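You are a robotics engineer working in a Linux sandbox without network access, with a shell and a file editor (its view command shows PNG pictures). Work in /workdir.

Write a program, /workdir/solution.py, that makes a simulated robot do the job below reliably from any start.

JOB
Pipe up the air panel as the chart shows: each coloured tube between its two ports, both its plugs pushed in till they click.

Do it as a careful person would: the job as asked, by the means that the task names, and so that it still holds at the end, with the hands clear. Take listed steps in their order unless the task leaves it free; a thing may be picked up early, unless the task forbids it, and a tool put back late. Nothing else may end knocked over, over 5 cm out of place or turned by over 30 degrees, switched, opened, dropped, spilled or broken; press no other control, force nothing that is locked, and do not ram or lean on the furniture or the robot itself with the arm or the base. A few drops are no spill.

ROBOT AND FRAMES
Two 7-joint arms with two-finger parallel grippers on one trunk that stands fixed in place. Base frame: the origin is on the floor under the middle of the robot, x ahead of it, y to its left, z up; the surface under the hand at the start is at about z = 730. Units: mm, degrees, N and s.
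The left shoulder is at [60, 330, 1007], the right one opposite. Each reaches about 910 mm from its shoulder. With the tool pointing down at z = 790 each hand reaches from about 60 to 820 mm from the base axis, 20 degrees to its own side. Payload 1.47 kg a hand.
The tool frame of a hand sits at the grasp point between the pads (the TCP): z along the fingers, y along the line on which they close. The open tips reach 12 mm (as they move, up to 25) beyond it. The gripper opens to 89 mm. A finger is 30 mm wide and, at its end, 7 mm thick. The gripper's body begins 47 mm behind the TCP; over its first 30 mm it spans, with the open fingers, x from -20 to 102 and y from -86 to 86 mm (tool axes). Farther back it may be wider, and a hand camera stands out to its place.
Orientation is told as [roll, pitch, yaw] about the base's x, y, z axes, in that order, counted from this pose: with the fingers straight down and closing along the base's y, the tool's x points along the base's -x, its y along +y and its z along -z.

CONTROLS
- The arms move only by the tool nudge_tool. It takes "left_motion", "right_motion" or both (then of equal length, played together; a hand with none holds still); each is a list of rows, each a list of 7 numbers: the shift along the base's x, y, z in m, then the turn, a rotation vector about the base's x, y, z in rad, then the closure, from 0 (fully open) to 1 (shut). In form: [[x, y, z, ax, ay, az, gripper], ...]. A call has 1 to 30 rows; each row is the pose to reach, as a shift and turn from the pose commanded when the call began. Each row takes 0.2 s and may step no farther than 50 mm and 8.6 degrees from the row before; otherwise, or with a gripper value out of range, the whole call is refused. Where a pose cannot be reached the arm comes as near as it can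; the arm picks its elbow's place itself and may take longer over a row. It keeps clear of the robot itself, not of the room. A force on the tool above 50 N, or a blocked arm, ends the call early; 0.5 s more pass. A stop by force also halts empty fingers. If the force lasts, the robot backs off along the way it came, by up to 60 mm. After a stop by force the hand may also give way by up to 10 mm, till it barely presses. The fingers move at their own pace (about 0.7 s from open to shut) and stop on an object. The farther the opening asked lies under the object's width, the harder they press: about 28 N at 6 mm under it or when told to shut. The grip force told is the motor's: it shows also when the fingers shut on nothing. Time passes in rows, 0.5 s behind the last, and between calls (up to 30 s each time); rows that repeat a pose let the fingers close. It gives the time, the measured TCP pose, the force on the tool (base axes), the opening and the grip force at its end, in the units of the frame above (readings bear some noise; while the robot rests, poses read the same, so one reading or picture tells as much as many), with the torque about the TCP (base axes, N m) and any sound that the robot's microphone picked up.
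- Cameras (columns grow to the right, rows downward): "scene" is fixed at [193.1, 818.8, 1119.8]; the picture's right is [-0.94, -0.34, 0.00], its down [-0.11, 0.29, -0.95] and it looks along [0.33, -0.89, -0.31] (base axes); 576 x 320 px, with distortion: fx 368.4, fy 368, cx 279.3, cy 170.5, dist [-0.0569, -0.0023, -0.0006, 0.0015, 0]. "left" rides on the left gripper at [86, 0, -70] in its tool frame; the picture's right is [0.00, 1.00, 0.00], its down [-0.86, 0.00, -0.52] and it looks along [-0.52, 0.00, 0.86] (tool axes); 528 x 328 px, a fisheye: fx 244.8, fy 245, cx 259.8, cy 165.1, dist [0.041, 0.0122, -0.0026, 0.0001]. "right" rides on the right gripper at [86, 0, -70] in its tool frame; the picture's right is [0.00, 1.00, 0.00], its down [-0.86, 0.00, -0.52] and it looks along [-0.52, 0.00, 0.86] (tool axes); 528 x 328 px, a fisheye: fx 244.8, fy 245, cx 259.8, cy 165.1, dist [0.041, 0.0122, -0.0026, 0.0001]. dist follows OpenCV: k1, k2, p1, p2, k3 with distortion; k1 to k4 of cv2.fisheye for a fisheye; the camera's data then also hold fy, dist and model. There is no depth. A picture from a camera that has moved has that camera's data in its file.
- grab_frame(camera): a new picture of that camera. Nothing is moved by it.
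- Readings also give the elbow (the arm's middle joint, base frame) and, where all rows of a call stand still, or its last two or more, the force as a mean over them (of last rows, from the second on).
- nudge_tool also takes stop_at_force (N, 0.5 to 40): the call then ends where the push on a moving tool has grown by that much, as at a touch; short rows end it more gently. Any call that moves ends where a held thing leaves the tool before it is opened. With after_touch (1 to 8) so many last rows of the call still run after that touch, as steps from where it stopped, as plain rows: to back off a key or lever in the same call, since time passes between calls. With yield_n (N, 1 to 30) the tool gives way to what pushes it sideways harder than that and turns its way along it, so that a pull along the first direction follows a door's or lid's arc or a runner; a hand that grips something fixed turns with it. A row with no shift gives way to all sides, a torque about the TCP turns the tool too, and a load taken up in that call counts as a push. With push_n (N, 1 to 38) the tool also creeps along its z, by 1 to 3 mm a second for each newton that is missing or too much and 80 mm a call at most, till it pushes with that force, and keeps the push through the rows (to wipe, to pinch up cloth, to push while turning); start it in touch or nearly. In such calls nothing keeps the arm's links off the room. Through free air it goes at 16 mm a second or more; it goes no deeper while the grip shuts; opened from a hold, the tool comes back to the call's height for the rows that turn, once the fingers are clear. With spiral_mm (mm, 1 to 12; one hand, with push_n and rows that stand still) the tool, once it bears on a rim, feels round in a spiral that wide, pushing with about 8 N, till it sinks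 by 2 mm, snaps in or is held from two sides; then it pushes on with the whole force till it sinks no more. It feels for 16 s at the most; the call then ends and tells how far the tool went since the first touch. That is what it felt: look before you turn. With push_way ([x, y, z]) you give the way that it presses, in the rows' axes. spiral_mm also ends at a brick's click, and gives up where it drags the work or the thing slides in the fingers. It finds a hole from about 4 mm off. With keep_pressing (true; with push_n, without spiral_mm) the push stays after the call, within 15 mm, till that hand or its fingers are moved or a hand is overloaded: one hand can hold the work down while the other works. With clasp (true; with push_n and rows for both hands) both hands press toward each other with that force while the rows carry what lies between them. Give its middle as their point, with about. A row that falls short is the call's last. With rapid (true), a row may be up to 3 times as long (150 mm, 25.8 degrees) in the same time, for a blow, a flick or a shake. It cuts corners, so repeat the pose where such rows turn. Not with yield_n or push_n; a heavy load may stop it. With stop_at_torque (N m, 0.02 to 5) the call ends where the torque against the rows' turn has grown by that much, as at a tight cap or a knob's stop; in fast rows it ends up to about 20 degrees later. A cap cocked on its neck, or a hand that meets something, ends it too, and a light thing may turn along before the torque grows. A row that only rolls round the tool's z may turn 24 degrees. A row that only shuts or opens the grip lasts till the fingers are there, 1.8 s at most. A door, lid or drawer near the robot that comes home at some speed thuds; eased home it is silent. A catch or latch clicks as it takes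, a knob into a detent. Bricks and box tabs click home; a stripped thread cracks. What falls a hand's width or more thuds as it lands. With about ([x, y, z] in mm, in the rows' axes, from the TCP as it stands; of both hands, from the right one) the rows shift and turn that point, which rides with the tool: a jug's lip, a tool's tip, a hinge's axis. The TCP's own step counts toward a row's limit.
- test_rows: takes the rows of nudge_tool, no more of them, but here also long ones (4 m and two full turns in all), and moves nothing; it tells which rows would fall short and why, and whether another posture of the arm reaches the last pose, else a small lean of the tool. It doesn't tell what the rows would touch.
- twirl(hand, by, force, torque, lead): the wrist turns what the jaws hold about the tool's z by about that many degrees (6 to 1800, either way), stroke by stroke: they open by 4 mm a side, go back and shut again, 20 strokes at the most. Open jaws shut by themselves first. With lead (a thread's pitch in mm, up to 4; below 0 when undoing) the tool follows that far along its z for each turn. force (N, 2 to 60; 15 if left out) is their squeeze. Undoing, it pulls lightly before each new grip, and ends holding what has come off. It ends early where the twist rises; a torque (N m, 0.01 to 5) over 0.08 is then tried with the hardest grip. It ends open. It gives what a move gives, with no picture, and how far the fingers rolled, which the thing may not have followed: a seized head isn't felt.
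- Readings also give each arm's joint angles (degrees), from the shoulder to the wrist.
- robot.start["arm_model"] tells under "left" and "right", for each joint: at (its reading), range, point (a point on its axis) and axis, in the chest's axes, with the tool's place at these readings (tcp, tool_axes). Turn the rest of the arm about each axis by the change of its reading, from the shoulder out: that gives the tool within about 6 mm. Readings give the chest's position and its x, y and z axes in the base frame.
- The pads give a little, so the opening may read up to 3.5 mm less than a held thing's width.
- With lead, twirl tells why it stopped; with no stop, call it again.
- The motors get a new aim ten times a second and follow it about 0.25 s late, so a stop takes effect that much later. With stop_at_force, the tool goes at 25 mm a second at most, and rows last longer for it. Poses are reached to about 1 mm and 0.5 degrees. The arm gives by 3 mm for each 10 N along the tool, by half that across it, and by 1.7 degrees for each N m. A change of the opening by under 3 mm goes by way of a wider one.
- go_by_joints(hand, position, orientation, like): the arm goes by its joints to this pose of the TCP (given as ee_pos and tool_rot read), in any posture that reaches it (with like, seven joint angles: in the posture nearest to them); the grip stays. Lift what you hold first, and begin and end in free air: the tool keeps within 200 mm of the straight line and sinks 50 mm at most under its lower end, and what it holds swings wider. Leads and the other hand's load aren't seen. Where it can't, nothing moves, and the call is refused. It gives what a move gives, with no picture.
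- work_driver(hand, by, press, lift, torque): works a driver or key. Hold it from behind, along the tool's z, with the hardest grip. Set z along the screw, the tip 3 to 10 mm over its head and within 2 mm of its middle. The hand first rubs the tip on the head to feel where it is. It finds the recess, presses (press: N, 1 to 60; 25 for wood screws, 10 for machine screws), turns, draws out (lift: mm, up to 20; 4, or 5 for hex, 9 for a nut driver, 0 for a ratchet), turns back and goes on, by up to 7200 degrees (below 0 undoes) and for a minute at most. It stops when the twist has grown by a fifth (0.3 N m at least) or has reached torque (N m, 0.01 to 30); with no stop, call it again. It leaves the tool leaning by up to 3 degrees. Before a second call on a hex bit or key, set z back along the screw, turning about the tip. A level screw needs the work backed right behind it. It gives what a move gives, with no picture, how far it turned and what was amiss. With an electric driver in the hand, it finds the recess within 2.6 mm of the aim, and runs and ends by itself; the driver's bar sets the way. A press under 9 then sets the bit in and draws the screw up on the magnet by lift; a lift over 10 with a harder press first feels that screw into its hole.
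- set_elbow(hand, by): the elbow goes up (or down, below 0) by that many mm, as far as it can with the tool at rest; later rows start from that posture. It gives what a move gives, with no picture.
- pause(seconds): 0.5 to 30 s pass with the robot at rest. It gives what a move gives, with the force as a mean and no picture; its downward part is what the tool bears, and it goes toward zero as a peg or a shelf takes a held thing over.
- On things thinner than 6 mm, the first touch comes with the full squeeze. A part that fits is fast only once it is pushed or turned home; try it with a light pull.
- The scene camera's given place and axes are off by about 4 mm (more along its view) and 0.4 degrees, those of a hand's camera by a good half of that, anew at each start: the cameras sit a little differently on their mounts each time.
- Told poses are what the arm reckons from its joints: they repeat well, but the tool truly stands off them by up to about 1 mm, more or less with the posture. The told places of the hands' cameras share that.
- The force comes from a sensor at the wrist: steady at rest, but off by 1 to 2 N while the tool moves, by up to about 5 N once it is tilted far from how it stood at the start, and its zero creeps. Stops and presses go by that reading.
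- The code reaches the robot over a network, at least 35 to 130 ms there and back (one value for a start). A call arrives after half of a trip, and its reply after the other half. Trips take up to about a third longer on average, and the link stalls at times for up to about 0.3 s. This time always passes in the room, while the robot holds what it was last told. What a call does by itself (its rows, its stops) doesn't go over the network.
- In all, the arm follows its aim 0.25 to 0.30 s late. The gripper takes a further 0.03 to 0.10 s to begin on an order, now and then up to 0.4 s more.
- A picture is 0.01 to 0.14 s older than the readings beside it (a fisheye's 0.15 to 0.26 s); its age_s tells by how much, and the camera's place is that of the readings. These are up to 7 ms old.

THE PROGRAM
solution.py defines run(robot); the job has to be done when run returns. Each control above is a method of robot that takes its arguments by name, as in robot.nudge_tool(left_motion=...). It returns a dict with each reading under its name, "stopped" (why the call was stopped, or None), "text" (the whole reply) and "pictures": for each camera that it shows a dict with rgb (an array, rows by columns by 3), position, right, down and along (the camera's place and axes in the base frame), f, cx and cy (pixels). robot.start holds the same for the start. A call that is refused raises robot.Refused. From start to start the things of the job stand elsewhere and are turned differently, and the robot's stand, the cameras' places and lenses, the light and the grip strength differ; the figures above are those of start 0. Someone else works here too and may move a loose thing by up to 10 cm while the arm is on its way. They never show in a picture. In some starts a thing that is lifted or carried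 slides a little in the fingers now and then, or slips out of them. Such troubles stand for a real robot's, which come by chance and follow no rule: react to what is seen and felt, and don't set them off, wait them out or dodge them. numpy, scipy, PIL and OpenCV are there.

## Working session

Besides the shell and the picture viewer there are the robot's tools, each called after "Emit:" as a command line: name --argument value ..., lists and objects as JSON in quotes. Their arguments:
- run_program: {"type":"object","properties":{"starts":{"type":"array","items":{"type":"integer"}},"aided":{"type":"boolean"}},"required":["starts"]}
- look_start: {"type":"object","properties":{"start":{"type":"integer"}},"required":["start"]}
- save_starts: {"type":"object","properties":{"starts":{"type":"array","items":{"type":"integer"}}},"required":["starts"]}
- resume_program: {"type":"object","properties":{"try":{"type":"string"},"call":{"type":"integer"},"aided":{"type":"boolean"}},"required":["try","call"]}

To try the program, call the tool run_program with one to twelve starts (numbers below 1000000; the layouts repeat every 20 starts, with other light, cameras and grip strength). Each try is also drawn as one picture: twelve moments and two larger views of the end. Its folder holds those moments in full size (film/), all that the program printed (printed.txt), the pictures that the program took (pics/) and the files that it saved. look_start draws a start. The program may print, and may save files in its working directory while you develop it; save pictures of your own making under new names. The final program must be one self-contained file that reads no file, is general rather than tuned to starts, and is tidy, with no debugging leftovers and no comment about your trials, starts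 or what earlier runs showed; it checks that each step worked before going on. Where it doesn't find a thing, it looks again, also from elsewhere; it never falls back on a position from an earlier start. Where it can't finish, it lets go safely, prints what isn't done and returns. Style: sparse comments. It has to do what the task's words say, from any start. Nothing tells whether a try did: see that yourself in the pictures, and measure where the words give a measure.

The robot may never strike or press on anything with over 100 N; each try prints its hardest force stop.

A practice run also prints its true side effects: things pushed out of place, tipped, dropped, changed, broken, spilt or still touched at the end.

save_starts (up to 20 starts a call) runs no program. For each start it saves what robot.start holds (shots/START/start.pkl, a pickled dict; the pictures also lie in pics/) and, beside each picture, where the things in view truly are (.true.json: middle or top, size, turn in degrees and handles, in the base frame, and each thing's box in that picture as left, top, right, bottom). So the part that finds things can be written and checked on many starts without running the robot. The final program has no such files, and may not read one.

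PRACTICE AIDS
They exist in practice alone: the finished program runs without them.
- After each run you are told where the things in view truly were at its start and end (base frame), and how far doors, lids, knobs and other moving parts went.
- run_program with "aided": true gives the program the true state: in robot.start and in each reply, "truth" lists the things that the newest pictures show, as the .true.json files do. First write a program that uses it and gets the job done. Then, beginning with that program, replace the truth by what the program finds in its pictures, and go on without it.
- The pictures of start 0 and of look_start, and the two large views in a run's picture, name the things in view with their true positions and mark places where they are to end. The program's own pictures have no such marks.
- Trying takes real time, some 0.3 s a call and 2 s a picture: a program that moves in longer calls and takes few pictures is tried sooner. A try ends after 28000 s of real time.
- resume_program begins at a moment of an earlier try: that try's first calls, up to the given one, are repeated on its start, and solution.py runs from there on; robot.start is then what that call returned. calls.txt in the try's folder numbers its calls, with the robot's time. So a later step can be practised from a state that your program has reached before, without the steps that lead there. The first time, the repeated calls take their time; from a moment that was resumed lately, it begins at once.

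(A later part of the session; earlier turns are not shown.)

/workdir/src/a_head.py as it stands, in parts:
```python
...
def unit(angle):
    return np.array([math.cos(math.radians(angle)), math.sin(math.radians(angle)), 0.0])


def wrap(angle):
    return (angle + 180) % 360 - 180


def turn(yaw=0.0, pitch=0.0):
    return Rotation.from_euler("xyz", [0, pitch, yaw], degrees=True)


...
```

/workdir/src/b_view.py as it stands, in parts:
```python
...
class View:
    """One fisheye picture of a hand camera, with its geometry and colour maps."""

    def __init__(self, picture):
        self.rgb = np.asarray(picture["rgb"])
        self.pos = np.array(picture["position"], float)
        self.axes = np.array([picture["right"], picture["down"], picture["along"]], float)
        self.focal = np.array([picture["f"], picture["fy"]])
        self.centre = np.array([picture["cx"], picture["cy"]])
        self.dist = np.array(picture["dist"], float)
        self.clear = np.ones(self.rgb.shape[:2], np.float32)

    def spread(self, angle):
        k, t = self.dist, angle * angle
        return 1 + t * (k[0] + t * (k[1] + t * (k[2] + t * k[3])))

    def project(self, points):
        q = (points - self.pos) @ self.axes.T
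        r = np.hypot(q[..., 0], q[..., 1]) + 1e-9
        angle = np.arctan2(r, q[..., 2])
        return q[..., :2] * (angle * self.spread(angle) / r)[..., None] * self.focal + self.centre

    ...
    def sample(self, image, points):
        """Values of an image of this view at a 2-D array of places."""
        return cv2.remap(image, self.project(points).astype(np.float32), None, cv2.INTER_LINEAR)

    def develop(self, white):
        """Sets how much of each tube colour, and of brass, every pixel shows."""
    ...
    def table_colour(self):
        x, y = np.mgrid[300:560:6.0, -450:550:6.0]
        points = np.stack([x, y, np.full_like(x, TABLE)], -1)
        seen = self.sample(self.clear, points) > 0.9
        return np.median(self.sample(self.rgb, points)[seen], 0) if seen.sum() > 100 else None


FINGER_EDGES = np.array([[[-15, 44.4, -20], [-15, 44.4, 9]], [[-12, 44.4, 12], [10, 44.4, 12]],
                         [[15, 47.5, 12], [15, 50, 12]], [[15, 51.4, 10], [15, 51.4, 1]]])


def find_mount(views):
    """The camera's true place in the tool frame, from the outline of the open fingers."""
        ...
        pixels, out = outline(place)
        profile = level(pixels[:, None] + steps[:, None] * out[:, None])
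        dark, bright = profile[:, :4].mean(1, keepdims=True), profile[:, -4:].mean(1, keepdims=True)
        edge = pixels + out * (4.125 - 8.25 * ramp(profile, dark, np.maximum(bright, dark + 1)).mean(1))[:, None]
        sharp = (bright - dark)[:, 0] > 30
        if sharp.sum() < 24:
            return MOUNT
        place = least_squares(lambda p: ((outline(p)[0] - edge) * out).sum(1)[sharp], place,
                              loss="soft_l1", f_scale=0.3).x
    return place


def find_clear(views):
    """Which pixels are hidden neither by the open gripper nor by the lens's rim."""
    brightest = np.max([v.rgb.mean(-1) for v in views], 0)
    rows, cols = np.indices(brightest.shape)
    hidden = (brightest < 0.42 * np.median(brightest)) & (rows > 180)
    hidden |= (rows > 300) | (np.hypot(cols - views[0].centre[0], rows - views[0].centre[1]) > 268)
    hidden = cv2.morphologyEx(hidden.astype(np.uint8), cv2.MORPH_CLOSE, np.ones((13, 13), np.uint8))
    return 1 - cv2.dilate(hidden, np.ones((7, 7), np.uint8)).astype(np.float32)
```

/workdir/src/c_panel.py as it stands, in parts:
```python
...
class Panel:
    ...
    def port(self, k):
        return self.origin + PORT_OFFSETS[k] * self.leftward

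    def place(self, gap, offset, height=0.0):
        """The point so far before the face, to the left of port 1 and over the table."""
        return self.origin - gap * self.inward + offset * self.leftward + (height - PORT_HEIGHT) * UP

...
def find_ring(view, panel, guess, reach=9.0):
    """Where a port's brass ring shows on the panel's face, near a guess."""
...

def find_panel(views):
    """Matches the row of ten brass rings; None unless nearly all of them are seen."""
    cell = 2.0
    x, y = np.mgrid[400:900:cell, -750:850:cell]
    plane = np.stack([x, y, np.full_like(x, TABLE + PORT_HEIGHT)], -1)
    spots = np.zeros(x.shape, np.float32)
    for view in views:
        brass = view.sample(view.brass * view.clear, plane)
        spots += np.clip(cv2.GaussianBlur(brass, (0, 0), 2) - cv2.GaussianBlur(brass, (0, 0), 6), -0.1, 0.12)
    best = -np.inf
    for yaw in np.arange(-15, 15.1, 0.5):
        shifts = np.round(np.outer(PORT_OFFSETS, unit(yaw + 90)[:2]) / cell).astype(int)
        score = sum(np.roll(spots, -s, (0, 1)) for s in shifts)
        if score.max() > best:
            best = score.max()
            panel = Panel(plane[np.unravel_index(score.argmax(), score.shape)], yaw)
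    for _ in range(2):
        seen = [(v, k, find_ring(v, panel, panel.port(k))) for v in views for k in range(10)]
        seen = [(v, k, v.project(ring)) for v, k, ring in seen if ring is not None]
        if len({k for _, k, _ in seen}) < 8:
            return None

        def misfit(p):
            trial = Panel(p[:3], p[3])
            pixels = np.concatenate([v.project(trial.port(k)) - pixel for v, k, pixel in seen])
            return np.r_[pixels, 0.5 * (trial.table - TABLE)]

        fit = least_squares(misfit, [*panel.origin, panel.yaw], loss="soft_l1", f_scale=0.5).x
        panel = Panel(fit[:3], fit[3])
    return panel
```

View /workdir/v/a.png

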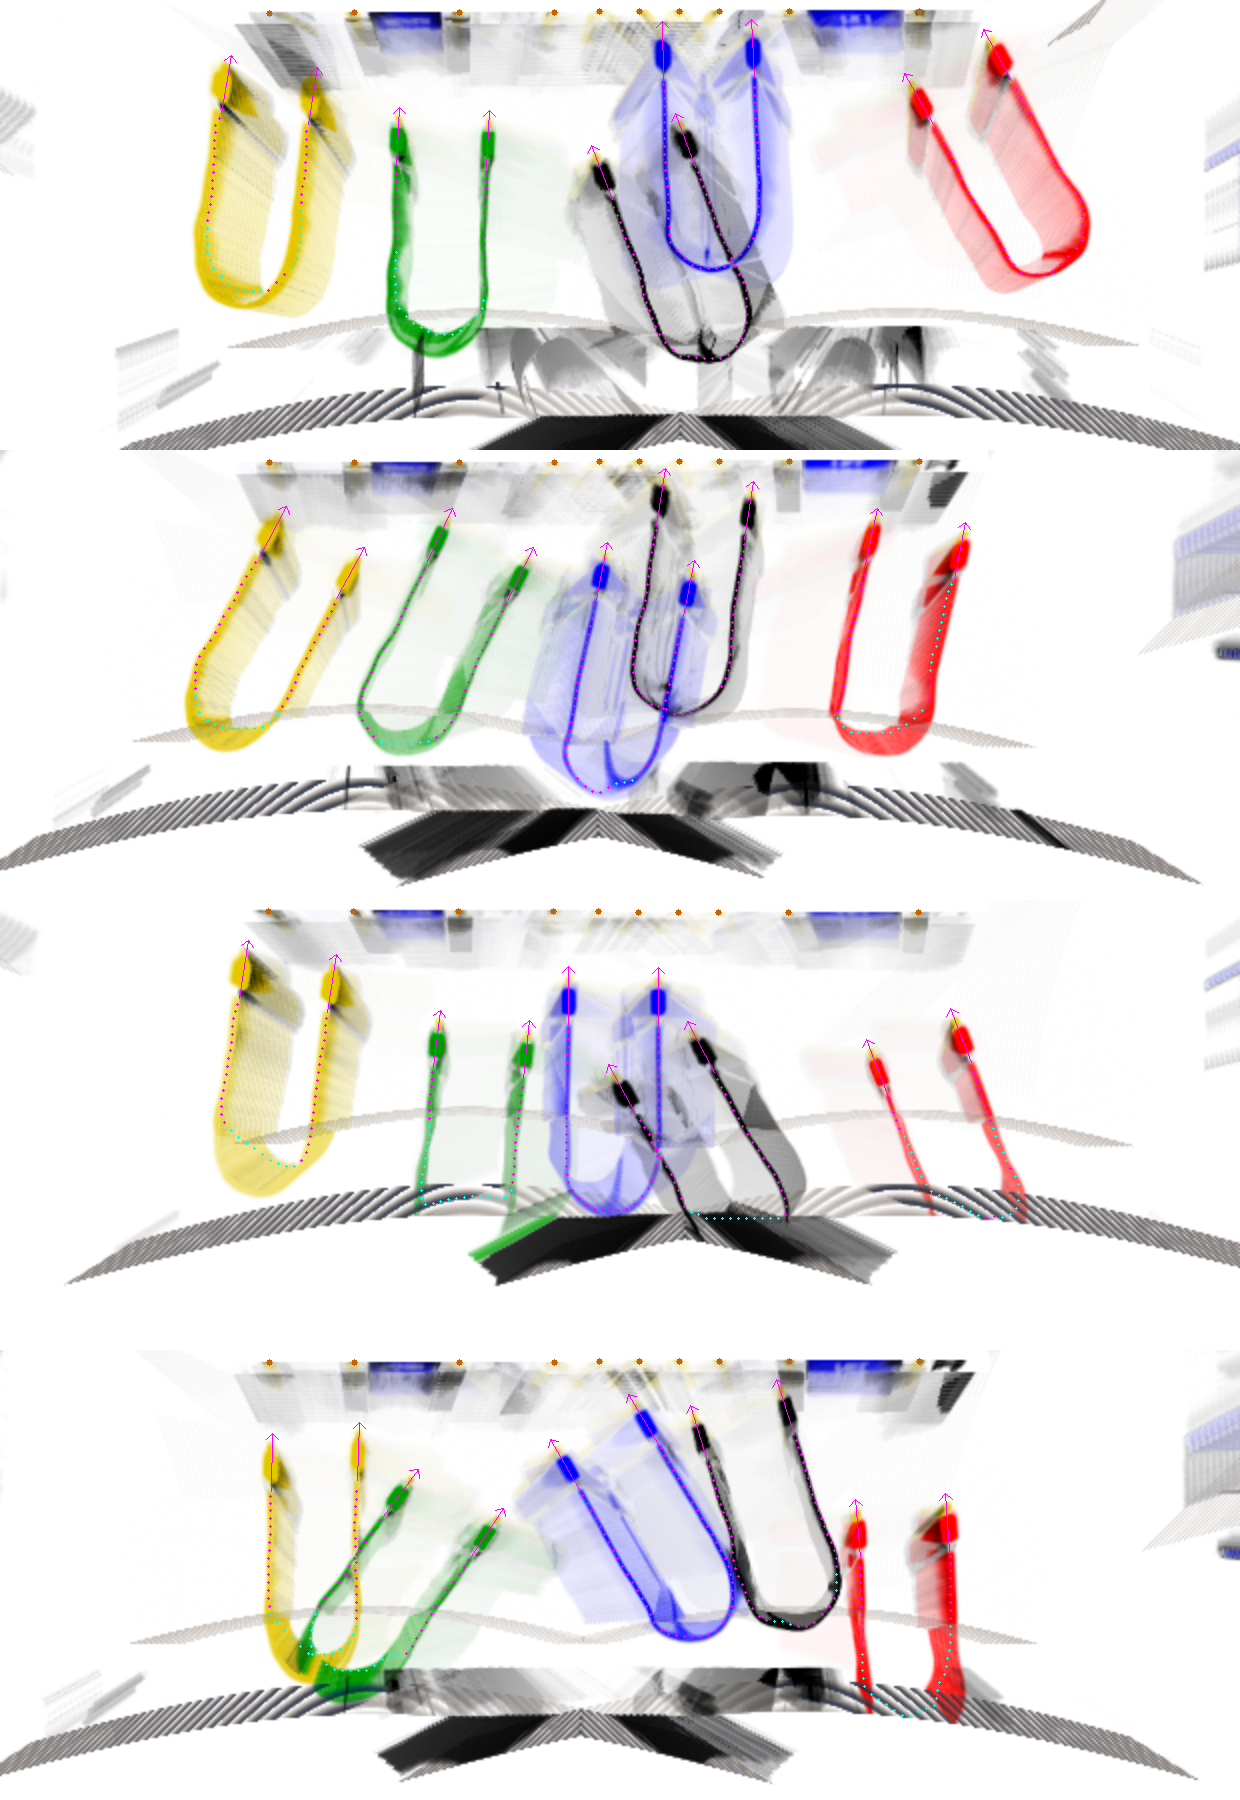

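```bash
cd /workdir/src && python - <<'E'
s=open('b_view.py').read()
s=s.replace('''FINGER_EDGES = np.array([[[-15, 44.4, -20], [-15, 44.4, 9]], [[-12, 44.4, 12], [10, 44.4, 12]],
                         [[15, 47.5, 12], [15, 50, 12]], [[15, 51.4, 10], [15, 51.4, 1]]])
''','''FINGER_EDGES = np.array([[[-15, 44.4, -20], [-15, 44.4, 9]], [[-12, 44.4, 12], [10, 44.4, 12]],
                         [[15, 47.5, 12], [15, 50, 12]], [[15, 51.4, 10], [15, 51.4, 1]]])
FINGER_DEPTH = 2.5  # the pads' rounded edges make the fingers look this much nearer
''')
s=s.replace('''                              loss="soft_l1", f_scale=0.3).x
    return place
''','''                              loss="soft_l1", f_scale=0.3).x
    return place - FINGER_DEPTH * MOUNT_AXES[2]
''')
s=s.replace('''    return 1 - cv2.dilate(hidden, np.ones((7, 7), np.uint8)).astype(np.float32)
''','''    clear = 1 - cv2.dilate(hidden, np.ones((7, 7), np.uint8)).astype(np.float32)
    return np.pad(clear[2:-2, 2:-2], 2)
''')
s=s.replace('''    def __init__(self, picture):
        self.rgb = np.asarray(picture["rgb"])
        self.pos = np.array(picture["position"], float)
        self.axes = np.array([picture["right"], picture["down"], picture["along"]], float)
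''','''    def __init__(self, picture, hand, tcp):
        self.rgb = np.asarray(picture["rgb"])
        self.hand, self.tcp = hand, np.array(tcp, float)
        self.pos = np.array(picture["position"], float)
        self.axes = np.array([picture["right"], picture["down"], picture["along"]], float)
        self.tool = MOUNT_AXES.T @ self.axes
''')
s=s.replace('''    def spread(self, angle):
''','''    def mount(self, place, axes):
        """Puts the camera where it truly sits on the tool."""
        self.pos, self.axes = self.tcp + place @ self.tool, axes @ self.tool

    def spread(self, angle):
''')
open('b_view.py','w').write(s)

s=open('c_panel.py').read()
i=s.index('def find_panel')
s=s[:i]+'''def find_panel(views):
    """Where the row of ten brass rings fits best."""
    cell = 2.0
    x, y = np.mgrid[400:900:cell, -750:850:cell]
    plane = np.stack([x, y, np.full_like(x, TABLE + PORT_HEIGHT)], -1)
    spots = np.zeros(x.shape, np.float32)
    for view in views:
        brass = view.sample(view.brass * view.clear, plane)
        spots += np.clip(cv2.GaussianBlur(brass, (0, 0), 2) - cv2.GaussianBlur(brass, (0, 0), 6), -0.1, 0.12)
    best, panel = -np.inf, None
    for yaw in np.arange(-15, 15.1, 0.5):
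        shifts = np.round(np.outer(PORT_OFFSETS, unit(yaw + 90)[:2]) / cell).astype(int)
        score = sum(np.roll(spots, -s, (0, 1)) for s in shifts)
        if score.max() > best:
            best, panel = score.max(), Panel(plane[np.unravel_index(score.argmax(), score.shape)], yaw)
    return panel


def adjust(panel, views, mounts):
    """Fits the panel and both camera mounts to the rings; None unless nearly all rings are seen."""
    seen = [(v, k, find_ring(v, panel, panel.port(k))) for v in views for k in range(10)]
    seen = [(v, k, v.project(ring)) for v, k, ring in seen if ring is not None]
    if len({k for _, k, _ in seen}) < 9:
        return None

    def unpack(p):
        fitted = {}
        for hand, change in zip(HANDS, p[4:].reshape(2, 6)):
            swing = Rotation.from_rotvec(change[:3], degrees=True)
            fitted[hand] = swing.apply(mounts[hand][0]) + change[3:], swing.apply(mounts[hand][1])
        return Panel(p[:3], p[3]), fitted

    def misfit(p):
        trial, fitted = unpack(p)
        errors = [p[4:] / np.tile([0.3, 0.3, 0.3, 0.5, 0.5, 0.5], 2), [(trial.table - TABLE) / 1.0]]
        for view, k, pixel in seen:
            lens = copy.copy(view)
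            lens.mount(*fitted[view.hand])
            errors.append((lens.project(trial.port(k)) - pixel) / 0.5)
        return np.concatenate(errors)

    return unpack(least_squares(misfit, np.r_[panel.origin, panel.yaw, np.zeros(12)], loss="soft_l1").x)
'''
open('c_panel.py','w').write(s)
E
cat > e_rig.py <<'E'


# ---------------------------------------------------------------- the robot

@dataclass
class Pose:
    """Of a TCP; the yaw counts whole turns, and a pitch below 0 leans the fingers forward."""
    pos: np.ndarray
    yaw: float = 0.0
    pitch: float = 0.0

    @property
    def rot(self):
        return turn(self.yaw, self.pitch)

    def shifted(self, by):
        return Pose(self.pos + by, self.yaw, self.pitch)

    def toward(self, other, share):
        return Pose(self.pos + share * (other.pos - self.pos), self.yaw + share * (other.yaw - self.yaw),
                    self.pitch + share * (other.pitch - self.pitch))


def closure(width):
    return float(np.clip(1 - width / 89.0, 0, 1))


class Rig:
    """The arms and their cameras."""

    def __init__(self, robot):
        self.robot, self.reply = robot, robot.start
        self.yaw = dict.fromkeys(HANDS, 0.0)
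        self.grip = dict.fromkeys(HANDS, 0.0)
        self.mounts = {hand: (MOUNT, MOUNT_AXES) for hand in HANDS}
        self.clear, self.white = {}, {}

    def pos(self, hand):
        return np.array(self.reply[hand + "_ee_pos"], float)

    def rot(self, hand):
        return Rotation.from_euler("xyz", self.reply[hand + "_tool_rot"], degrees=True)

    def pose(self, hand):
        _, pitch, yaw = self.reply[hand + "_tool_rot"]
        self.yaw[hand] += wrap(yaw - self.yaw[hand])
        return Pose(self.pos(hand), self.yaw[hand], pitch)

    def force(self, hand):
        return np.array(self.reply[hand + "_wrist_force"], float)

    def width(self, hand):
        return self.reply[hand + "_width"]

    def steps(self, hand, path, stride, swing):
        poses, last = [], self.pose(hand)
        for pose in path:
            angle = abs(pose.yaw - last.yaw) + abs(pose.pitch - last.pitch)
            count = max(1, math.ceil(np.linalg.norm(pose.pos - last.pos) / stride), math.ceil(angle / swing))
            poses += [last.toward(pose, (k + 1) / count) for k in range(count)]
            last = pose
        return poses

    def rows(self, hand, poses):
        pos, back = self.pos(hand), self.rot(hand).inv()
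        return [[*((p.pos - pos) / 1000).tolist(), *(p.rot * back).as_rotvec().tolist(), self.grip[hand]]
                for p in poses]

    def call(self, **arguments):
        self.reply = self.robot.nudge_tool(**arguments)
        for hand in HANDS:
            self.pose(hand)
        return not self.reply["stopped"]

    def move_both(self, paths, stride=40.0, **options):
        """Moves hands through poses; False if the move was stopped or a hand fell short."""
        for _ in range(6):
            poses = {hand: self.steps(hand, path, stride, 7.0) for hand, path in paths.items()}
            count = max(map(len, poses.values())) + 1
            poses = {hand: p + p[-1:] * (count - len(p)) for hand, p in poses.items()}
            rows = {hand + "_motion": self.rows(hand, p[:min(30, count)]) for hand, p in poses.items()}
            if not self.call(**rows, **options):
                return False
            if not all(self.is_at(hand, p[min(30, count) - 1]) for hand, p in poses.items()):
                return False
            if count <= 30:
                return True
            paths = {hand: p[30:] for hand, p in poses.items()}
        return False

    def move(self, hand, *path, width=None, **options):
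        if width is not None:
            self.grip[hand] = closure(width)
        return self.move_both({hand: path}, **options)

    def nudge(self, hand, by, count=1, hold=1, **options):
        """Shifts the commanded pose, which under a load is not the measured one."""
        rows = [[*(by * min((k + 1) / count, 1) / 1000).tolist(), 0.0, 0.0, 0.0, self.grip[hand]]
                for k in range(count + hold)]
        return self.call(**{hand + "_motion": rows}, **options)

    def set_grip(self, hand, width):
        self.grip[hand] = closure(width)
        return self.nudge(hand, np.zeros(3), hold=2)

    def is_at(self, hand, pose):
        turned = (pose.rot * self.rot(hand).inv()).magnitude()
        return np.linalg.norm(self.pos(hand) - pose.pos) < 6 and turned < math.radians(3)

    def can_reach(self, hand, path):
        if any(np.linalg.norm(p.pos[:2] - SHOULDER[hand]) > 760 for p in path):
            return False
        rows = self.rows(hand, self.steps(hand, path, 400.0, 60.0))
        try:
            return "every row is in reach" in self.robot.test_rows(**{hand + "_motion": rows})["text"]
        except self.robot.Refused:
            return False

    def set_posture(self, hand, pose, like):
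        """Goes to a pose with the elbow out and the wrist free to turn outward."""
        try:
            self.reply = self.robot.go_by_joints(hand=hand, position=pose.pos.tolist(),
                                                 orientation=[0.0, pose.pitch, pose.yaw], like=like)
            self.yaw[hand] = 0.0
        except self.robot.Refused:
            self.move(hand, pose)

    def snap(self, hand):
        return View(self.robot.grab_frame(camera=hand)["pictures"][hand], hand, self.pos(hand))

    def prepare(self, view):
        view.mount(*self.mounts[view.hand])
        if self.grip[view.hand] == 0:
            view.clear = self.clear[view.hand]
        view.develop(self.white[view.hand])
        return view

    def look(self, hand):
        return self.prepare(self.snap(hand))

    def calibrate(self, views):
        """Learns each camera's place, blind parts and colour cast from pictures with open fingers."""
        for hand in HANDS:
            own = [v for v in views if v.hand == hand]
            self.mounts[hand], self.clear[hand] = (find_mount(own), MOUNT_AXES), find_clear(own)
            for view in own:
                view.clear = self.clear[hand]
            self.white[hand] = np.median([c for c in (v.table_colour() for v in own) if c is not None], 0)
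        for view in views:
            self.prepare(view)
E
cd /workdir && cat > exp1.py <<'E'


import pickle
def run(robot):
    rig = Rig(robot); log=open('log.txt','w')
    def J(tag): print(tag, [(rig.reply[h+'_ee_pos'], rig.reply[h+'_tool_rot'], np.round(rig.reply[h+'_joint angles']).tolist(), rig.reply[h+'_elbow']) for h in HANDS], rig.reply['time'], rig.reply['stopped'], file=log, flush=True)
    views = [View(robot.start['pictures'][h], h, rig.pos(h)) for h in HANDS]
    like = [58,-27,-25,147,-27,49,-129]
    for h in HANDS:
        rig.set_posture(h, Pose(np.array([380, 200*SIDE[h], 1000.]), 0, -20), like); J(h)
    views += [rig.snap(h) for h in HANDS]
    print(rig.move_both({h: [Pose(np.array([400, 50+200*SIDE[h], 900.]), 0, -35)] for h in HANDS}), file=log); J('b')
    views += [rig.snap(h) for h in HANDS]
    rig.calibrate(views)
    panel = find_panel(views)
    print(panel, file=log)
    over = lambda h: Pose(panel.place(150, 320*SIDE[h], 270), 0, 20)
    back = lambda h: Pose(panel.place(230, 120*SIDE[h], 240), 0, -10)
    for a, b in ((over, back), (back, over)):
        print(rig.move_both({'left': [a('left')], 'right': [b('right')]}), file=log); J('s')
        views += [rig.look(h) for h in HANDS]
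    rig.calibrate(views)
    r = adjust(panel, views, rig.mounts)
    print(r, file=log)
    print(rig.move('left', Pose(panel.place(70, 60, 230), 0, -45)), file=log); J('c')
    views.append(rig.look('left'))
    pickle.dump([dict(hand=v.hand, tcp=v.tcp) for v in views], open('views.pkl','wb'))
E
cat src/[a-e]_*.py exp1.py > solution.py
```

```text
(no output)
```

Emit:
run_program --starts '[0,1,2,5,8,10,12,13,15,17,19]' --aided true

```text
start 0: the program ran to its end; ended at 15 s after 15 calls; force stops 0; side effects: none; picture: runs/007_start0/film.png
truly, at the start (base frame, mm): blue air tube middle [421.0, 26.0, 735.0]; blue plug middle [547.0, 61.0, 736.0], turned -92.0 degrees; blue plug middle [551.0, -22.0, 737.0], turned -92.0 degrees; red air tube middle [456.0, -377.0, 733.0]; red plug middle [556.0, -286.0, 736.0], turned -67.0 degrees; red plug middle [591.0, -369.0, 736.0], turned -67.0 degrees; yellow air tube middle [310.0, 295.0, 730.0]; yellow plug middle [430.0, 355.0, 736.0], turned -82.0 degrees; yellow plug middle [442.0, 267.0, 736.0], turned -82.0 degrees; green air tube middle [458.0, 32.0, 734.0]; green plug middle [561.0, 123.0, 736.0], turned -67.0 degrees; green plug middle [591.0, 37.0, 736.0], turned -68.0 degrees; black air tube middle [421.0, -186.0, 733.0]; black plug middle [501.0, -77.0, 736.0], turned -56.0 degrees; black plug middle [551.0, -152.0, 736.0], turned -56.0 degrees
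truly, at the end (base frame, mm): blue air tube middle [421.0, 26.0, 735.0]; blue plug middle [547.0, 61.0, 736.0], turned -92.0 degrees; blue plug middle [551.0, -22.0, 737.0], turned -92.0 degrees; red air tube middle [456.0, -377.0, 733.0]; red plug middle [556.0, -286.0, 736.0], turned -67.0 degrees; red plug middle [591.0, -369.0, 736.0], turned -67.0 degrees; yellow air tube middle [310.0, 295.0, 730.0]; yellow plug middle [430.0, 355.0, 736.0], turned -82.0 degrees; yellow plug middle [442.0, 267.0, 736.0], turned -82.0 degrees; green air tube middle [458.0, 32.0, 734.0]; green plug middle [561.0, 123.0, 736.0], turned -67.0 degrees; green plug middle [591.0, 37.0, 736.0], turned -68.0 degrees; black air tube middle [421.0, -186.0, 733.0]; black plug middle [501.0, -77.0, 736.0], turned -56.0 degrees; black plug middle [551.0, -152.0, 736.0], turned -56.0 degrees; tube chart middle [849.0, -9.0, 863.0], turned -86.0 degrees

start 1: the program ran to its end; ended at 18 s after 15 calls; force stops 0; side effects: none; picture: runs/007_start1/film.png
truly, at the start (base frame, mm): blue air tube middle [463.0, 37.0, 733.0]; blue plug middle [588.0, 86.0, 736.0], turned -88.0 degrees; blue plug middle [591.0, -4.0, 736.0], turned -88.0 degrees; red air tube middle [453.0, -273.0, 733.0]; red plug middle [542.0, -171.0, 736.0], turned -61.0 degrees; red plug middle [586.0, -250.0, 736.0], turned -61.0 degrees; yellow air tube middle [428.0, 501.0, 733.0]; yellow plug middle [561.0, 524.0, 736.0], turned -100.0 degrees; yellow plug middle [546.0, 435.0, 736.0], turned -100.0 degrees; green air tube middle [377.0, 310.0, 733.0]; green plug middle [506.0, 349.0, 736.0], turned -93.0 degrees; green plug middle [502.0, 259.0, 736.0], turned -93.0 degrees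; black air tube middle [366.0, 59.0, 734.0]; black plug middle [469.0, 145.0, 736.0], turned -69.0 degrees; black plug middle [501.0, 62.0, 736.0], turned -70.0 degrees
truly, at the end (base frame, mm): blue air tube middle [463.0, 37.0, 733.0]; blue plug middle [588.0, 86.0, 736.0], turned -88.0 degrees; blue plug middle [591.0, -4.0, 736.0], turned -88.0 degrees; red air tube middle [453.0, -273.0, 733.0]; red plug middle [542.0, -171.0, 736.0], turned -61.0 degrees; red plug middle [586.0, -250.0, 736.0], turned -61.0 degrees; yellow air tube middle [428.0, 501.0, 733.0]; yellow plug middle [561.0, 524.0, 736.0], turned -100.0 degrees; yellow plug middle [546.0, 435.0, 736.0], turned -100.0 degrees; green air tube middle [377.0, 310.0, 733.0]; green plug middle [506.0, 349.0, 736.0], turned -93.0 degrees; green plug middle [502.0, 259.0, 736.0], turned -93.0 degrees; black air tube middle [366.0, 59.0, 734.0]; black plug middle [469.0, 145.0, 736.0], turned -69.0 degrees; black plug middle [501.0, 62.0, 736.0], turned -70.0 degrees; tube chart middle [873.0, 170.0, 863.0], turned -82.0 degrees

start 2: the program ran to its end; ended at 14 s after 15 calls; force stops 0; side effects: none; picture: runs/007_start2/film.png
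truly, at the start (base frame, mm): blue air tube middle [393.0, -11.0, 736.0]; blue plug middle [527.0, -15.0, 736.0], turned -113.0 degrees; blue plug middle [492.0, -98.0, 736.0], turned -113.0 degrees; red air tube middle [269.0, -387.0, 731.0]; red plug middle [381.0, -312.0, 736.0], turned -76.0 degrees; red plug middle [403.0, -398.0, 736.0], turned -76.0 degrees; yellow air tube middle [362.0, 148.0, 733.0]; yellow plug middle [479.0, 202.0, 736.0], turned -83.0 degrees; yellow plug middle [498.0, 114.0, 736.0], turned -83.0 degrees; green air tube middle [307.0, 27.0, 733.0]; green plug middle [392.0, 145.0, 737.0], turned -54.0 degrees; green plug middle [446.0, 26.0, 736.0], turned -68.0 degrees; black air tube middle [323.0, -203.0, 733.0]; black plug middle [454.0, -169.0, 736.0], turned -95.0 degrees; black plug middle [446.0, -259.0, 736.0], turned -95.0 degrees
truly, at the end (base frame, mm): blue air tube middle [393.0, -11.0, 736.0]; blue plug middle [527.0, -15.0, 736.0], turned -113.0 degrees; blue plug middle [492.0, -98.0, 736.0], turned -113.0 degrees; red air tube middle [269.0, -387.0, 731.0]; red plug middle [381.0, -312.0, 736.0], turned -76.0 degrees; red plug middle [403.0, -398.0, 736.0], turned -76.0 degrees; yellow air tube middle [362.0, 148.0, 733.0]; yellow plug middle [479.0, 202.0, 736.0], turned -83.0 degrees; yellow plug middle [498.0, 114.0, 736.0], turned -83.0 degrees; green air tube middle [307.0, 27.0, 733.0]; green plug middle [392.0, 145.0, 737.0], turned -54.0 degrees; green plug middle [446.0, 26.0, 736.0], turned -68.0 degrees; black air tube middle [323.0, -203.0, 733.0]; black plug middle [454.0, -169.0, 736.0], turned -95.0 degrees; black plug middle [446.0, -259.0, 736.0], turned -95.0 degrees; tube chart middle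 [842.0, -64.0, 863.0], turned -82.0 degrees

start 5: the program ran to its end; ended at 19 s after 15 calls; force stops 0; side effects: none; picture: runs/007_start5/film.png
truly, at the start (base frame, mm): blue air tube middle [316.0, 137.0, 733.0]; blue plug middle [444.0, 181.0, 736.0], turned -90.0 degrees; blue plug middle [443.0, 91.0, 736.0], turned -90.0 degrees; red air tube middle [269.0, -217.0, 733.0]; red plug middle [373.0, -131.0, 736.0], turned -69.0 degrees; red plug middle [404.0, -215.0, 736.0], turned -69.0 degrees; yellow air tube middle [338.0, 483.0, 733.0]; yellow plug middle [471.0, 507.0, 736.0], turned -99.0 degrees; yellow plug middle [457.0, 418.0, 736.0], turned -99.0 degrees; green air tube middle [270.0, 283.0, 733.0]; green plug middle [401.0, 313.0, 736.0], turned -97.0 degrees; green plug middle [391.0, 224.0, 736.0], turned -97.0 degrees; black air tube middle [260.0, 25.0, 733.0]; black plug middle [351.0, 126.0, 737.0], turned -61.0 degrees; black plug middle [394.0, 47.0, 736.0], turned -61.0 degrees; tube chart middle [785.0, 65.0, 863.0], turned -96.0 degrees
truly, at the end (base frame, mm): blue air tube middle [316.0, 137.0, 733.0]; blue plug middle [444.0, 181.0, 736.0], turned -90.0 degrees; blue plug middle [443.0, 91.0, 736.0], turned -90.0 degrees; red air tube middle [269.0, -217.0, 733.0]; red plug middle [373.0, -131.0, 736.0], turned -69.0 degrees; red plug middle [404.0, -215.0, 736.0], turned -69.0 degrees; yellow air tube middle [338.0, 483.0, 733.0]; yellow plug middle [471.0, 507.0, 736.0], turned -99.0 degrees; yellow plug middle [457.0, 418.0, 736.0], turned -99.0 degrees; green air tube middle [270.0, 283.0, 733.0]; green plug middle [401.0, 313.0, 736.0], turned -97.0 degrees; green plug middle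 [391.0, 224.0, 736.0], turned -97.0 degrees; black air tube middle [260.0, 25.0, 733.0]; black plug middle [351.0, 126.0, 737.0], turned -61.0 degrees; black plug middle [394.0, 47.0, 736.0], turned -61.0 degrees; tube chart middle [785.0, 65.0, 863.0], turned -96.0 degrees

start 8: the program ran to its end; ended at 18 s after 15 calls; force stops 0; side effects: none; picture: runs/007_start8/film.png
truly, at the start (base frame, mm): blue air tube middle [443.0, 143.0, 734.0]; blue plug middle [552.0, 221.0, 736.0], turned -72.0 degrees; blue plug middle [579.0, 134.0, 736.0], turned -73.0 degrees; red air tube middle [460.0, -88.0, 733.0]; red plug middle [591.0, -119.0, 736.0], turned -123.0 degrees; red plug middle [543.0, -195.0, 736.0], turned -123.0 degrees; yellow air tube middle [439.0, 442.0, 733.0]; yellow plug middle [521.0, 550.0, 736.0], turned -57.0 degrees; yellow plug middle [570.0, 475.0, 736.0], turned -57.0 degrees; green air tube middle [408.0, 298.0, 733.0]; green plug middle [523.0, 368.0, 736.0], turned -79.0 degrees; green plug middle [541.0, 279.0, 736.0], turned -79.0 degrees; black air tube middle [407.0, 61.0, 734.0]; black plug middle [541.0, 80.0, 737.0], turned -102.0 degrees; black plug middle [523.0, -9.0, 736.0], turned -103.0 degrees
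truly, at the end (base frame, mm): blue air tube middle [443.0, 143.0, 734.0]; blue plug middle [552.0, 221.0, 736.0], turned -72.0 degrees; blue plug middle [579.0, 134.0, 736.0], turned -73.0 degrees; red air tube middle [460.0, -88.0, 733.0]; red plug middle [591.0, -119.0, 736.0], turned -123.0 degrees; red plug middle [543.0, -195.0, 736.0], turned -123.0 degrees; yellow air tube middle [439.0, 442.0, 733.0]; yellow plug middle [521.0, 550.0, 736.0], turned -57.0 degrees; yellow plug middle [570.0, 475.0, 736.0], turned -57.0 degrees; green air tube middle [408.0, 298.0, 733.0]; green plug middle [523.0, 368.0, 736.0], turned -79.0 degrees; green plug middle [541.0, 279.0, 736.0], turned -79.0 degrees; black air tube middle [407.0, 61.0, 734.0]; black plug middle [541.0, 80.0, 737.0], turned -102.0 degrees; black plug middle [523.0, -9.0, 736.0], turned -103.0 degrees; tube chart middle [872.0, 147.0, 863.0], turned -78.0 degrees

start 10: the program ran to its end; ended at 18 s after 15 calls; force stops 0; side effects: none; picture: runs/007_start10/film.png
truly, at the start (base frame, mm): blue air tube middle [334.0, 22.0, 733.0]; blue plug middle [448.0, 91.0, 736.0], turned -83.0 degrees; blue plug middle [469.0, 3.0, 736.0], turned -79.0 degrees; red air tube middle [265.0, -154.0, 733.0]; red plug middle [385.0, -91.0, 736.0], turned -81.0 degrees; red plug middle [398.0, -180.0, 736.0], turned -81.0 degrees; yellow air tube middle [351.0, 560.0, 733.0]; yellow plug middle [485.0, 544.0, 736.0], turned -116.0 degrees; yellow plug middle [445.0, 463.0, 736.0], turned -116.0 degrees; green air tube middle [341.0, 362.0, 733.0]; green plug middle [476.0, 364.0, 736.0], turned -108.0 degrees; green plug middle [447.0, 279.0, 736.0], turned -108.0 degrees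; black air tube middle [262.0, 6.0, 733.0]; black plug middle [389.0, 52.0, 736.0], turned -90.0 degrees; black plug middle [389.0, -38.0, 736.0], turned -90.0 degrees; tube chart middle [784.0, 161.0, 863.0], turned -97.0 degrees
truly, at the end (base frame, mm): blue air tube middle [334.0, 22.0, 733.0]; blue plug middle [448.0, 91.0, 736.0], turned -83.0 degrees; blue plug middle [469.0, 3.0, 736.0], turned -79.0 degrees; red air tube middle [265.0, -154.0, 733.0]; red plug middle [385.0, -91.0, 736.0], turned -81.0 degrees; red plug middle [398.0, -180.0, 736.0], turned -81.0 degrees; yellow air tube middle [351.0, 560.0, 733.0]; yellow plug middle [485.0, 544.0, 736.0], turned -116.0 degrees; yellow plug middle [445.0, 463.0, 736.0], turned -116.0 degrees; green air tube middle [341.0, 362.0, 733.0]; green plug middle [476.0, 364.0, 736.0], turned -108.0 degrees; green plug middle [447.0, 279.0, 736.0], turned -108.0 degrees; black air tube middle [262.0, 6.0, 733.0]; black plug middle [389.0, 52.0, 736.0], turned -90.0 degrees; black plug middle [389.0, -38.0, 736.0], turned -90.0 degrees; tube chart middle [784.0, 161.0, 863.0], turned -97.0 degrees

start 12: the program ran to its end; ended at 13 s after 15 calls; force stops 0; side effects: none; picture: runs/007_start12/film.png
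truly, at the start (base frame, mm): blue air tube middle [298.0, -7.0, 733.0]; blue plug middle [434.0, -7.0, 736.0], turned -104.0 degrees; blue plug middle [403.0, -91.0, 736.0], turned -111.0 degrees; red air tube middle [351.0, -418.0, 733.0]; red plug middle [469.0, -352.0, 736.0], turned -80.0 degrees; red plug middle [484.0, -441.0, 736.0], turned -80.0 degrees; yellow air tube middle [331.0, 310.0, 733.0]; yellow plug middle [464.0, 290.0, 736.0], turned -118.0 degrees; yellow plug middle [422.0, 210.0, 736.0], turned -118.0 degrees; green air tube middle [278.0, 69.0, 735.0]; green plug middle [389.0, 146.0, 736.0], turned -74.0 degrees; green plug middle [412.0, 60.0, 736.0], turned -77.0 degrees; black air tube middle [337.0, -205.0, 733.0]; black plug middle [454.0, -139.0, 736.0], turned -80.0 degrees; black plug middle [470.0, -228.0, 736.0], turned -80.0 degrees; tube chart middle [776.0, 8.0, 863.0], turned -80.0 degrees
truly, at the end (base frame, mm): blue air tube middle [298.0, -7.0, 733.0]; blue plug middle [434.0, -7.0, 736.0], turned -104.0 degrees; blue plug middle [403.0, -91.0, 736.0], turned -111.0 degrees; red air tube middle [351.0, -418.0, 733.0]; red plug middle [469.0, -352.0, 736.0], turned -80.0 degrees; red plug middle [484.0, -441.0, 736.0], turned -80.0 degrees; yellow air tube middle [331.0, 310.0, 733.0]; yellow plug middle [464.0, 290.0, 736.0], turned -118.0 degrees; yellow plug middle [422.0, 210.0, 736.0], turned -118.0 degrees; green air tube middle [278.0, 69.0, 735.0]; green plug middle [389.0, 146.0, 736.0], turned -74.0 degrees; green plug middle [412.0, 60.0, 736.0], turned -77.0 degrees; black air tube middle [337.0, -205.0, 733.0]; black plug middle [454.0, -139.0, 736.0], turned -80.0 degrees; black plug middle [470.0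, -228.0, 736.0], turned -80.0 degrees; tube chart middle [776.0, 8.0, 863.0], turned -80.0 degrees

start 13: the program ran to its end; ended at 18 s after 15 calls; force stops 0; side effects: none; picture: runs/007_start13/film.png
truly, at the start (base frame, mm): blue air tube middle [332.0, -37.0, 733.0]; blue plug middle [431.0, 56.0, 736.0], turned -66.0 degrees; blue plug middle [467.0, -26.0, 736.0], turned -66.0 degrees; red air tube middle [264.0, -220.0, 733.0]; red plug middle [369.0, -136.0, 736.0], turned -71.0 degrees; red plug middle [399.0, -221.0, 736.0], turned -71.0 degrees; yellow air tube middle [290.0, 309.0, 734.0]; yellow plug middle [398.0, 391.0, 736.0], turned -72.0 degrees; yellow plug middle [426.0, 305.0, 737.0], turned -73.0 degrees; green air tube middle [366.0, 242.0, 733.0]; green plug middle [495.0, 283.0, 736.0], turned -92.0 degrees; green plug middle [492.0, 193.0, 736.0], turned -92.0 degrees; black air tube middle [253.0, -41.0, 733.0]; black plug middle [358.0, 41.0, 736.0], turned -76.0 degrees; black plug middle [388.0, -43.0, 736.0], turned -68.0 degrees; tube chart middle [773.0, 68.0, 863.0], turned -78.0 degrees
truly, at the end (base frame, mm): blue air tube middle [332.0, -37.0, 733.0]; blue plug middle [431.0, 56.0, 736.0], turned -66.0 degrees; blue plug middle [467.0, -26.0, 736.0], turned -66.0 degrees; red air tube middle [264.0, -220.0, 733.0]; red plug middle [369.0, -136.0, 736.0], turned -71.0 degrees; red plug middle [399.0, -221.0, 736.0], turned -71.0 degrees; yellow air tube middle [290.0, 309.0, 734.0]; yellow plug middle [398.0, 391.0, 736.0], turned -72.0 degrees; yellow plug middle [426.0, 305.0, 737.0], turned -73.0 degrees; green air tube middle [366.0, 242.0, 733.0]; green plug middle [495.0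, 283.0, 736.0], turned -92.0 degrees; green plug middle [492.0, 193.0, 736.0], turned -92.0 degrees; black air tube middle [253.0, -41.0, 733.0]; black plug middle [358.0, 41.0, 736.0], turned -76.0 degrees; black plug middle [388.0, -43.0, 736.0], turned -68.0 degrees; tube chart middle [773.0, 68.0, 863.0], turned -78.0 degrees

start 15: the program ran to its end; ended at 19 s after 15 calls; force stops 0; side effects: none; picture: runs/007_start15/film.png
truly, at the start (base frame, mm): blue air tube middle [343.0, 53.0, 733.0]; blue plug middle [455.0, 141.0, 736.0], turned -62.0 degrees; blue plug middle [471.0, 50.0, 736.0], turned -75.0 degrees; red air tube middle [368.0, -220.0, 733.0]; red plug middle [503.0, -212.0, 736.0], turned -106.0 degrees; red plug middle [478.0, -298.0, 736.0], turned -106.0 degrees; yellow air tube middle [293.0, 367.0, 733.0]; yellow plug middle [389.0, 462.0, 736.0], turned -65.0 degrees; yellow plug middle [427.0, 381.0, 736.0], turned -65.0 degrees; green air tube middle [394.0, 203.0, 733.0]; green plug middle [510.0, 245.0, 736.0], turned -78.0 degrees; green plug middle [529.0, 157.0, 736.0], turned -78.0 degrees; black air tube middle [331.0, -91.0, 733.0]; black plug middle [430.0, -27.0, 736.0], turned -80.0 degrees; black plug middle [478.0, -98.0, 736.0], turned -86.0 degrees
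truly, at the end (base frame, mm): blue air tube middle [343.0, 53.0, 733.0]; blue plug middle [455.0, 141.0, 736.0], turned -62.0 degrees; blue plug middle [471.0, 50.0, 736.0], turned -75.0 degrees; red air tube middle [368.0, -220.0, 733.0]; red plug middle [503.0, -212.0, 736.0], turned -106.0 degrees; red plug middle [478.0, -298.0, 736.0], turned -106.0 degrees; yellow air tube middle [293.0, 367.0, 733.0]; yellow plug middle [389.0, 462.0, 736.0], turned -65.0 degrees; yellow plug middle [427.0, 381.0, 736.0], turned -65.0 degrees; green air tube middle [394.0, 203.0, 733.0]; green plug middle [510.0, 245.0, 736.0], turned -78.0 degrees; green plug middle [529.0, 157.0, 736.0], turned -78.0 degrees; black air tube middle [331.0, -91.0, 733.0]; black plug middle [430.0, -27.0, 736.0], turned -80.0 degrees; black plug middle [478.0, -98.0, 736.0], turned -86.0 degrees; tube chart middle [827.0, 168.0, 863.0], turned -77.0 degrees

start 17: the program ran to its end; ended at 12 s after 15 calls; force stops 0; side effects: none; picture: runs/007_start17/film.png
truly, at the start (base frame, mm): blue air tube middle [422.0, 44.0, 734.0]; blue plug middle [510.0, 147.0, 736.0], turned -59.0 degrees; blue plug middle [555.0, 69.0, 736.0], turned -64.0 degrees; red air tube middle [385.0, -103.0, 734.0]; red plug middle [514.0, -62.0, 736.0], turned -93.0 degrees; red plug middle [511.0, -152.0, 736.0], turned -92.0 degrees; yellow air tube middle [437.0, 511.0, 733.0]; yellow plug middle [570.0, 484.0, 736.0], turned -121.0 degrees; yellow plug middle [523.0, 406.0, 736.0], turned -121.0 degrees; green air tube middle [322.0, 107.0, 731.0]; green plug middle [437.0, 177.0, 736.0], turned -78.0 degrees; green plug middle [456.0, 91.0, 737.0], turned -78.0 degrees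; black air tube middle [452.0, -41.0, 734.0]; black plug middle [589.0, -28.0, 736.0], turned -105.0 degrees; black plug middle [564.0, -114.0, 736.0], turned -102.0 degrees
truly, at the end (base frame, mm): blue air tube middle [422.0, 44.0, 734.0]; blue plug middle [510.0, 147.0, 736.0], turned -59.0 degrees; blue plug middle [555.0, 69.0, 736.0], turned -64.0 degrees; red air tube middle [385.0, -103.0, 734.0]; red plug middle [514.0, -62.0, 736.0], turned -93.0 degrees; red plug middle [511.0, -152.0, 736.0], turned -92.0 degrees; yellow air tube middle [437.0, 511.0, 733.0]; yellow plug middle [570.0, 484.0, 736.0], turned -121.0 degrees; yellow plug middle [523.0, 406.0, 736.0], turned -121.0 degrees; green air tube middle [322.0, 107.0, 731.0]; green plug middle [437.0, 177.0, 736.0], turned -78.0 degrees; green plug middle [456.0, 91.0, 737.0], turned -78.0 degrees; black air tube middle [452.0, -41.0, 734.0]; black plug middle [589.0, -28.0, 736.0], turned -105.0 degrees; black plug middle [564.0, -114.0, 736.0], turned -102.0 degrees; tube chart middle [861.0, 195.0, 863.0], turned -99.0 degrees

start 19: the program ran to its end; ended at 15 s after 15 calls; force stops 0; side effects: none; picture: runs/007_start19/film.png
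truly, at the start (base frame, mm): blue air tube middle [449.0, 32.0, 733.0]; blue plug middle [552.0, 119.0, 736.0], turned -69.0 degrees; blue plug middle [584.0, 35.0, 736.0], turned -69.0 degrees; red air tube middle [406.0, -220.0, 733.0]; red plug middle [532.0, -172.0, 736.0], turned -89.0 degrees; red plug middle [534.0, -262.0, 736.0], turned -89.0 degrees; yellow air tube middle [492.0, 500.0, 733.0]; yellow plug middle [627.0, 493.0, 736.0], turned -112.0 degrees; yellow plug middle [593.0, 410.0, 736.0], turned -112.0 degrees; green air tube middle [413.0, 167.0, 733.0]; green plug middle [510.0, 261.0, 736.0], turned -65.0 degrees; green plug middle [547.0, 180.0, 736.0], turned -65.0 degrees; black air tube middle [502.0, -122.0, 736.0]; black plug middle [603.0, -39.0, 736.0], turned -68.0 degrees; black plug middle [637.0, -122.0, 736.0], turned -68.0 degrees
truly, at the end (base frame, mm): blue air tube middle [449.0, 32.0, 733.0]; blue plug middle [552.0, 119.0, 736.0], turned -69.0 degrees; blue plug middle [584.0, 35.0, 736.0], turned -69.0 degrees; red air tube middle [406.0, -220.0, 733.0]; red plug middle [532.0, -172.0, 736.0], turned -89.0 degrees; red plug middle [534.0, -262.0, 736.0], turned -89.0 degrees; yellow air tube middle [492.0, 500.0, 733.0]; yellow plug middle [627.0, 493.0, 736.0], turned -112.0 degrees; yellow plug middle [593.0, 410.0, 736.0], turned -112.0 degrees; green air tube middle [413.0, 167.0, 733.0]; green plug middle [510.0, 261.0, 736.0], turned -65.0 degrees; green plug middle [547.0, 180.0, 736.0], turned -65.0 degrees; black air tube middle [502.0, -122.0, 736.0]; black plug middle [603.0, -39.0, 736.0], turned -68.0 degrees; black plug middle [637.0, -122.0, 736.0], turned -68.0 degrees; tube chart middle [905.0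, 129.0, 863.0], turned -85.0 degrees
```

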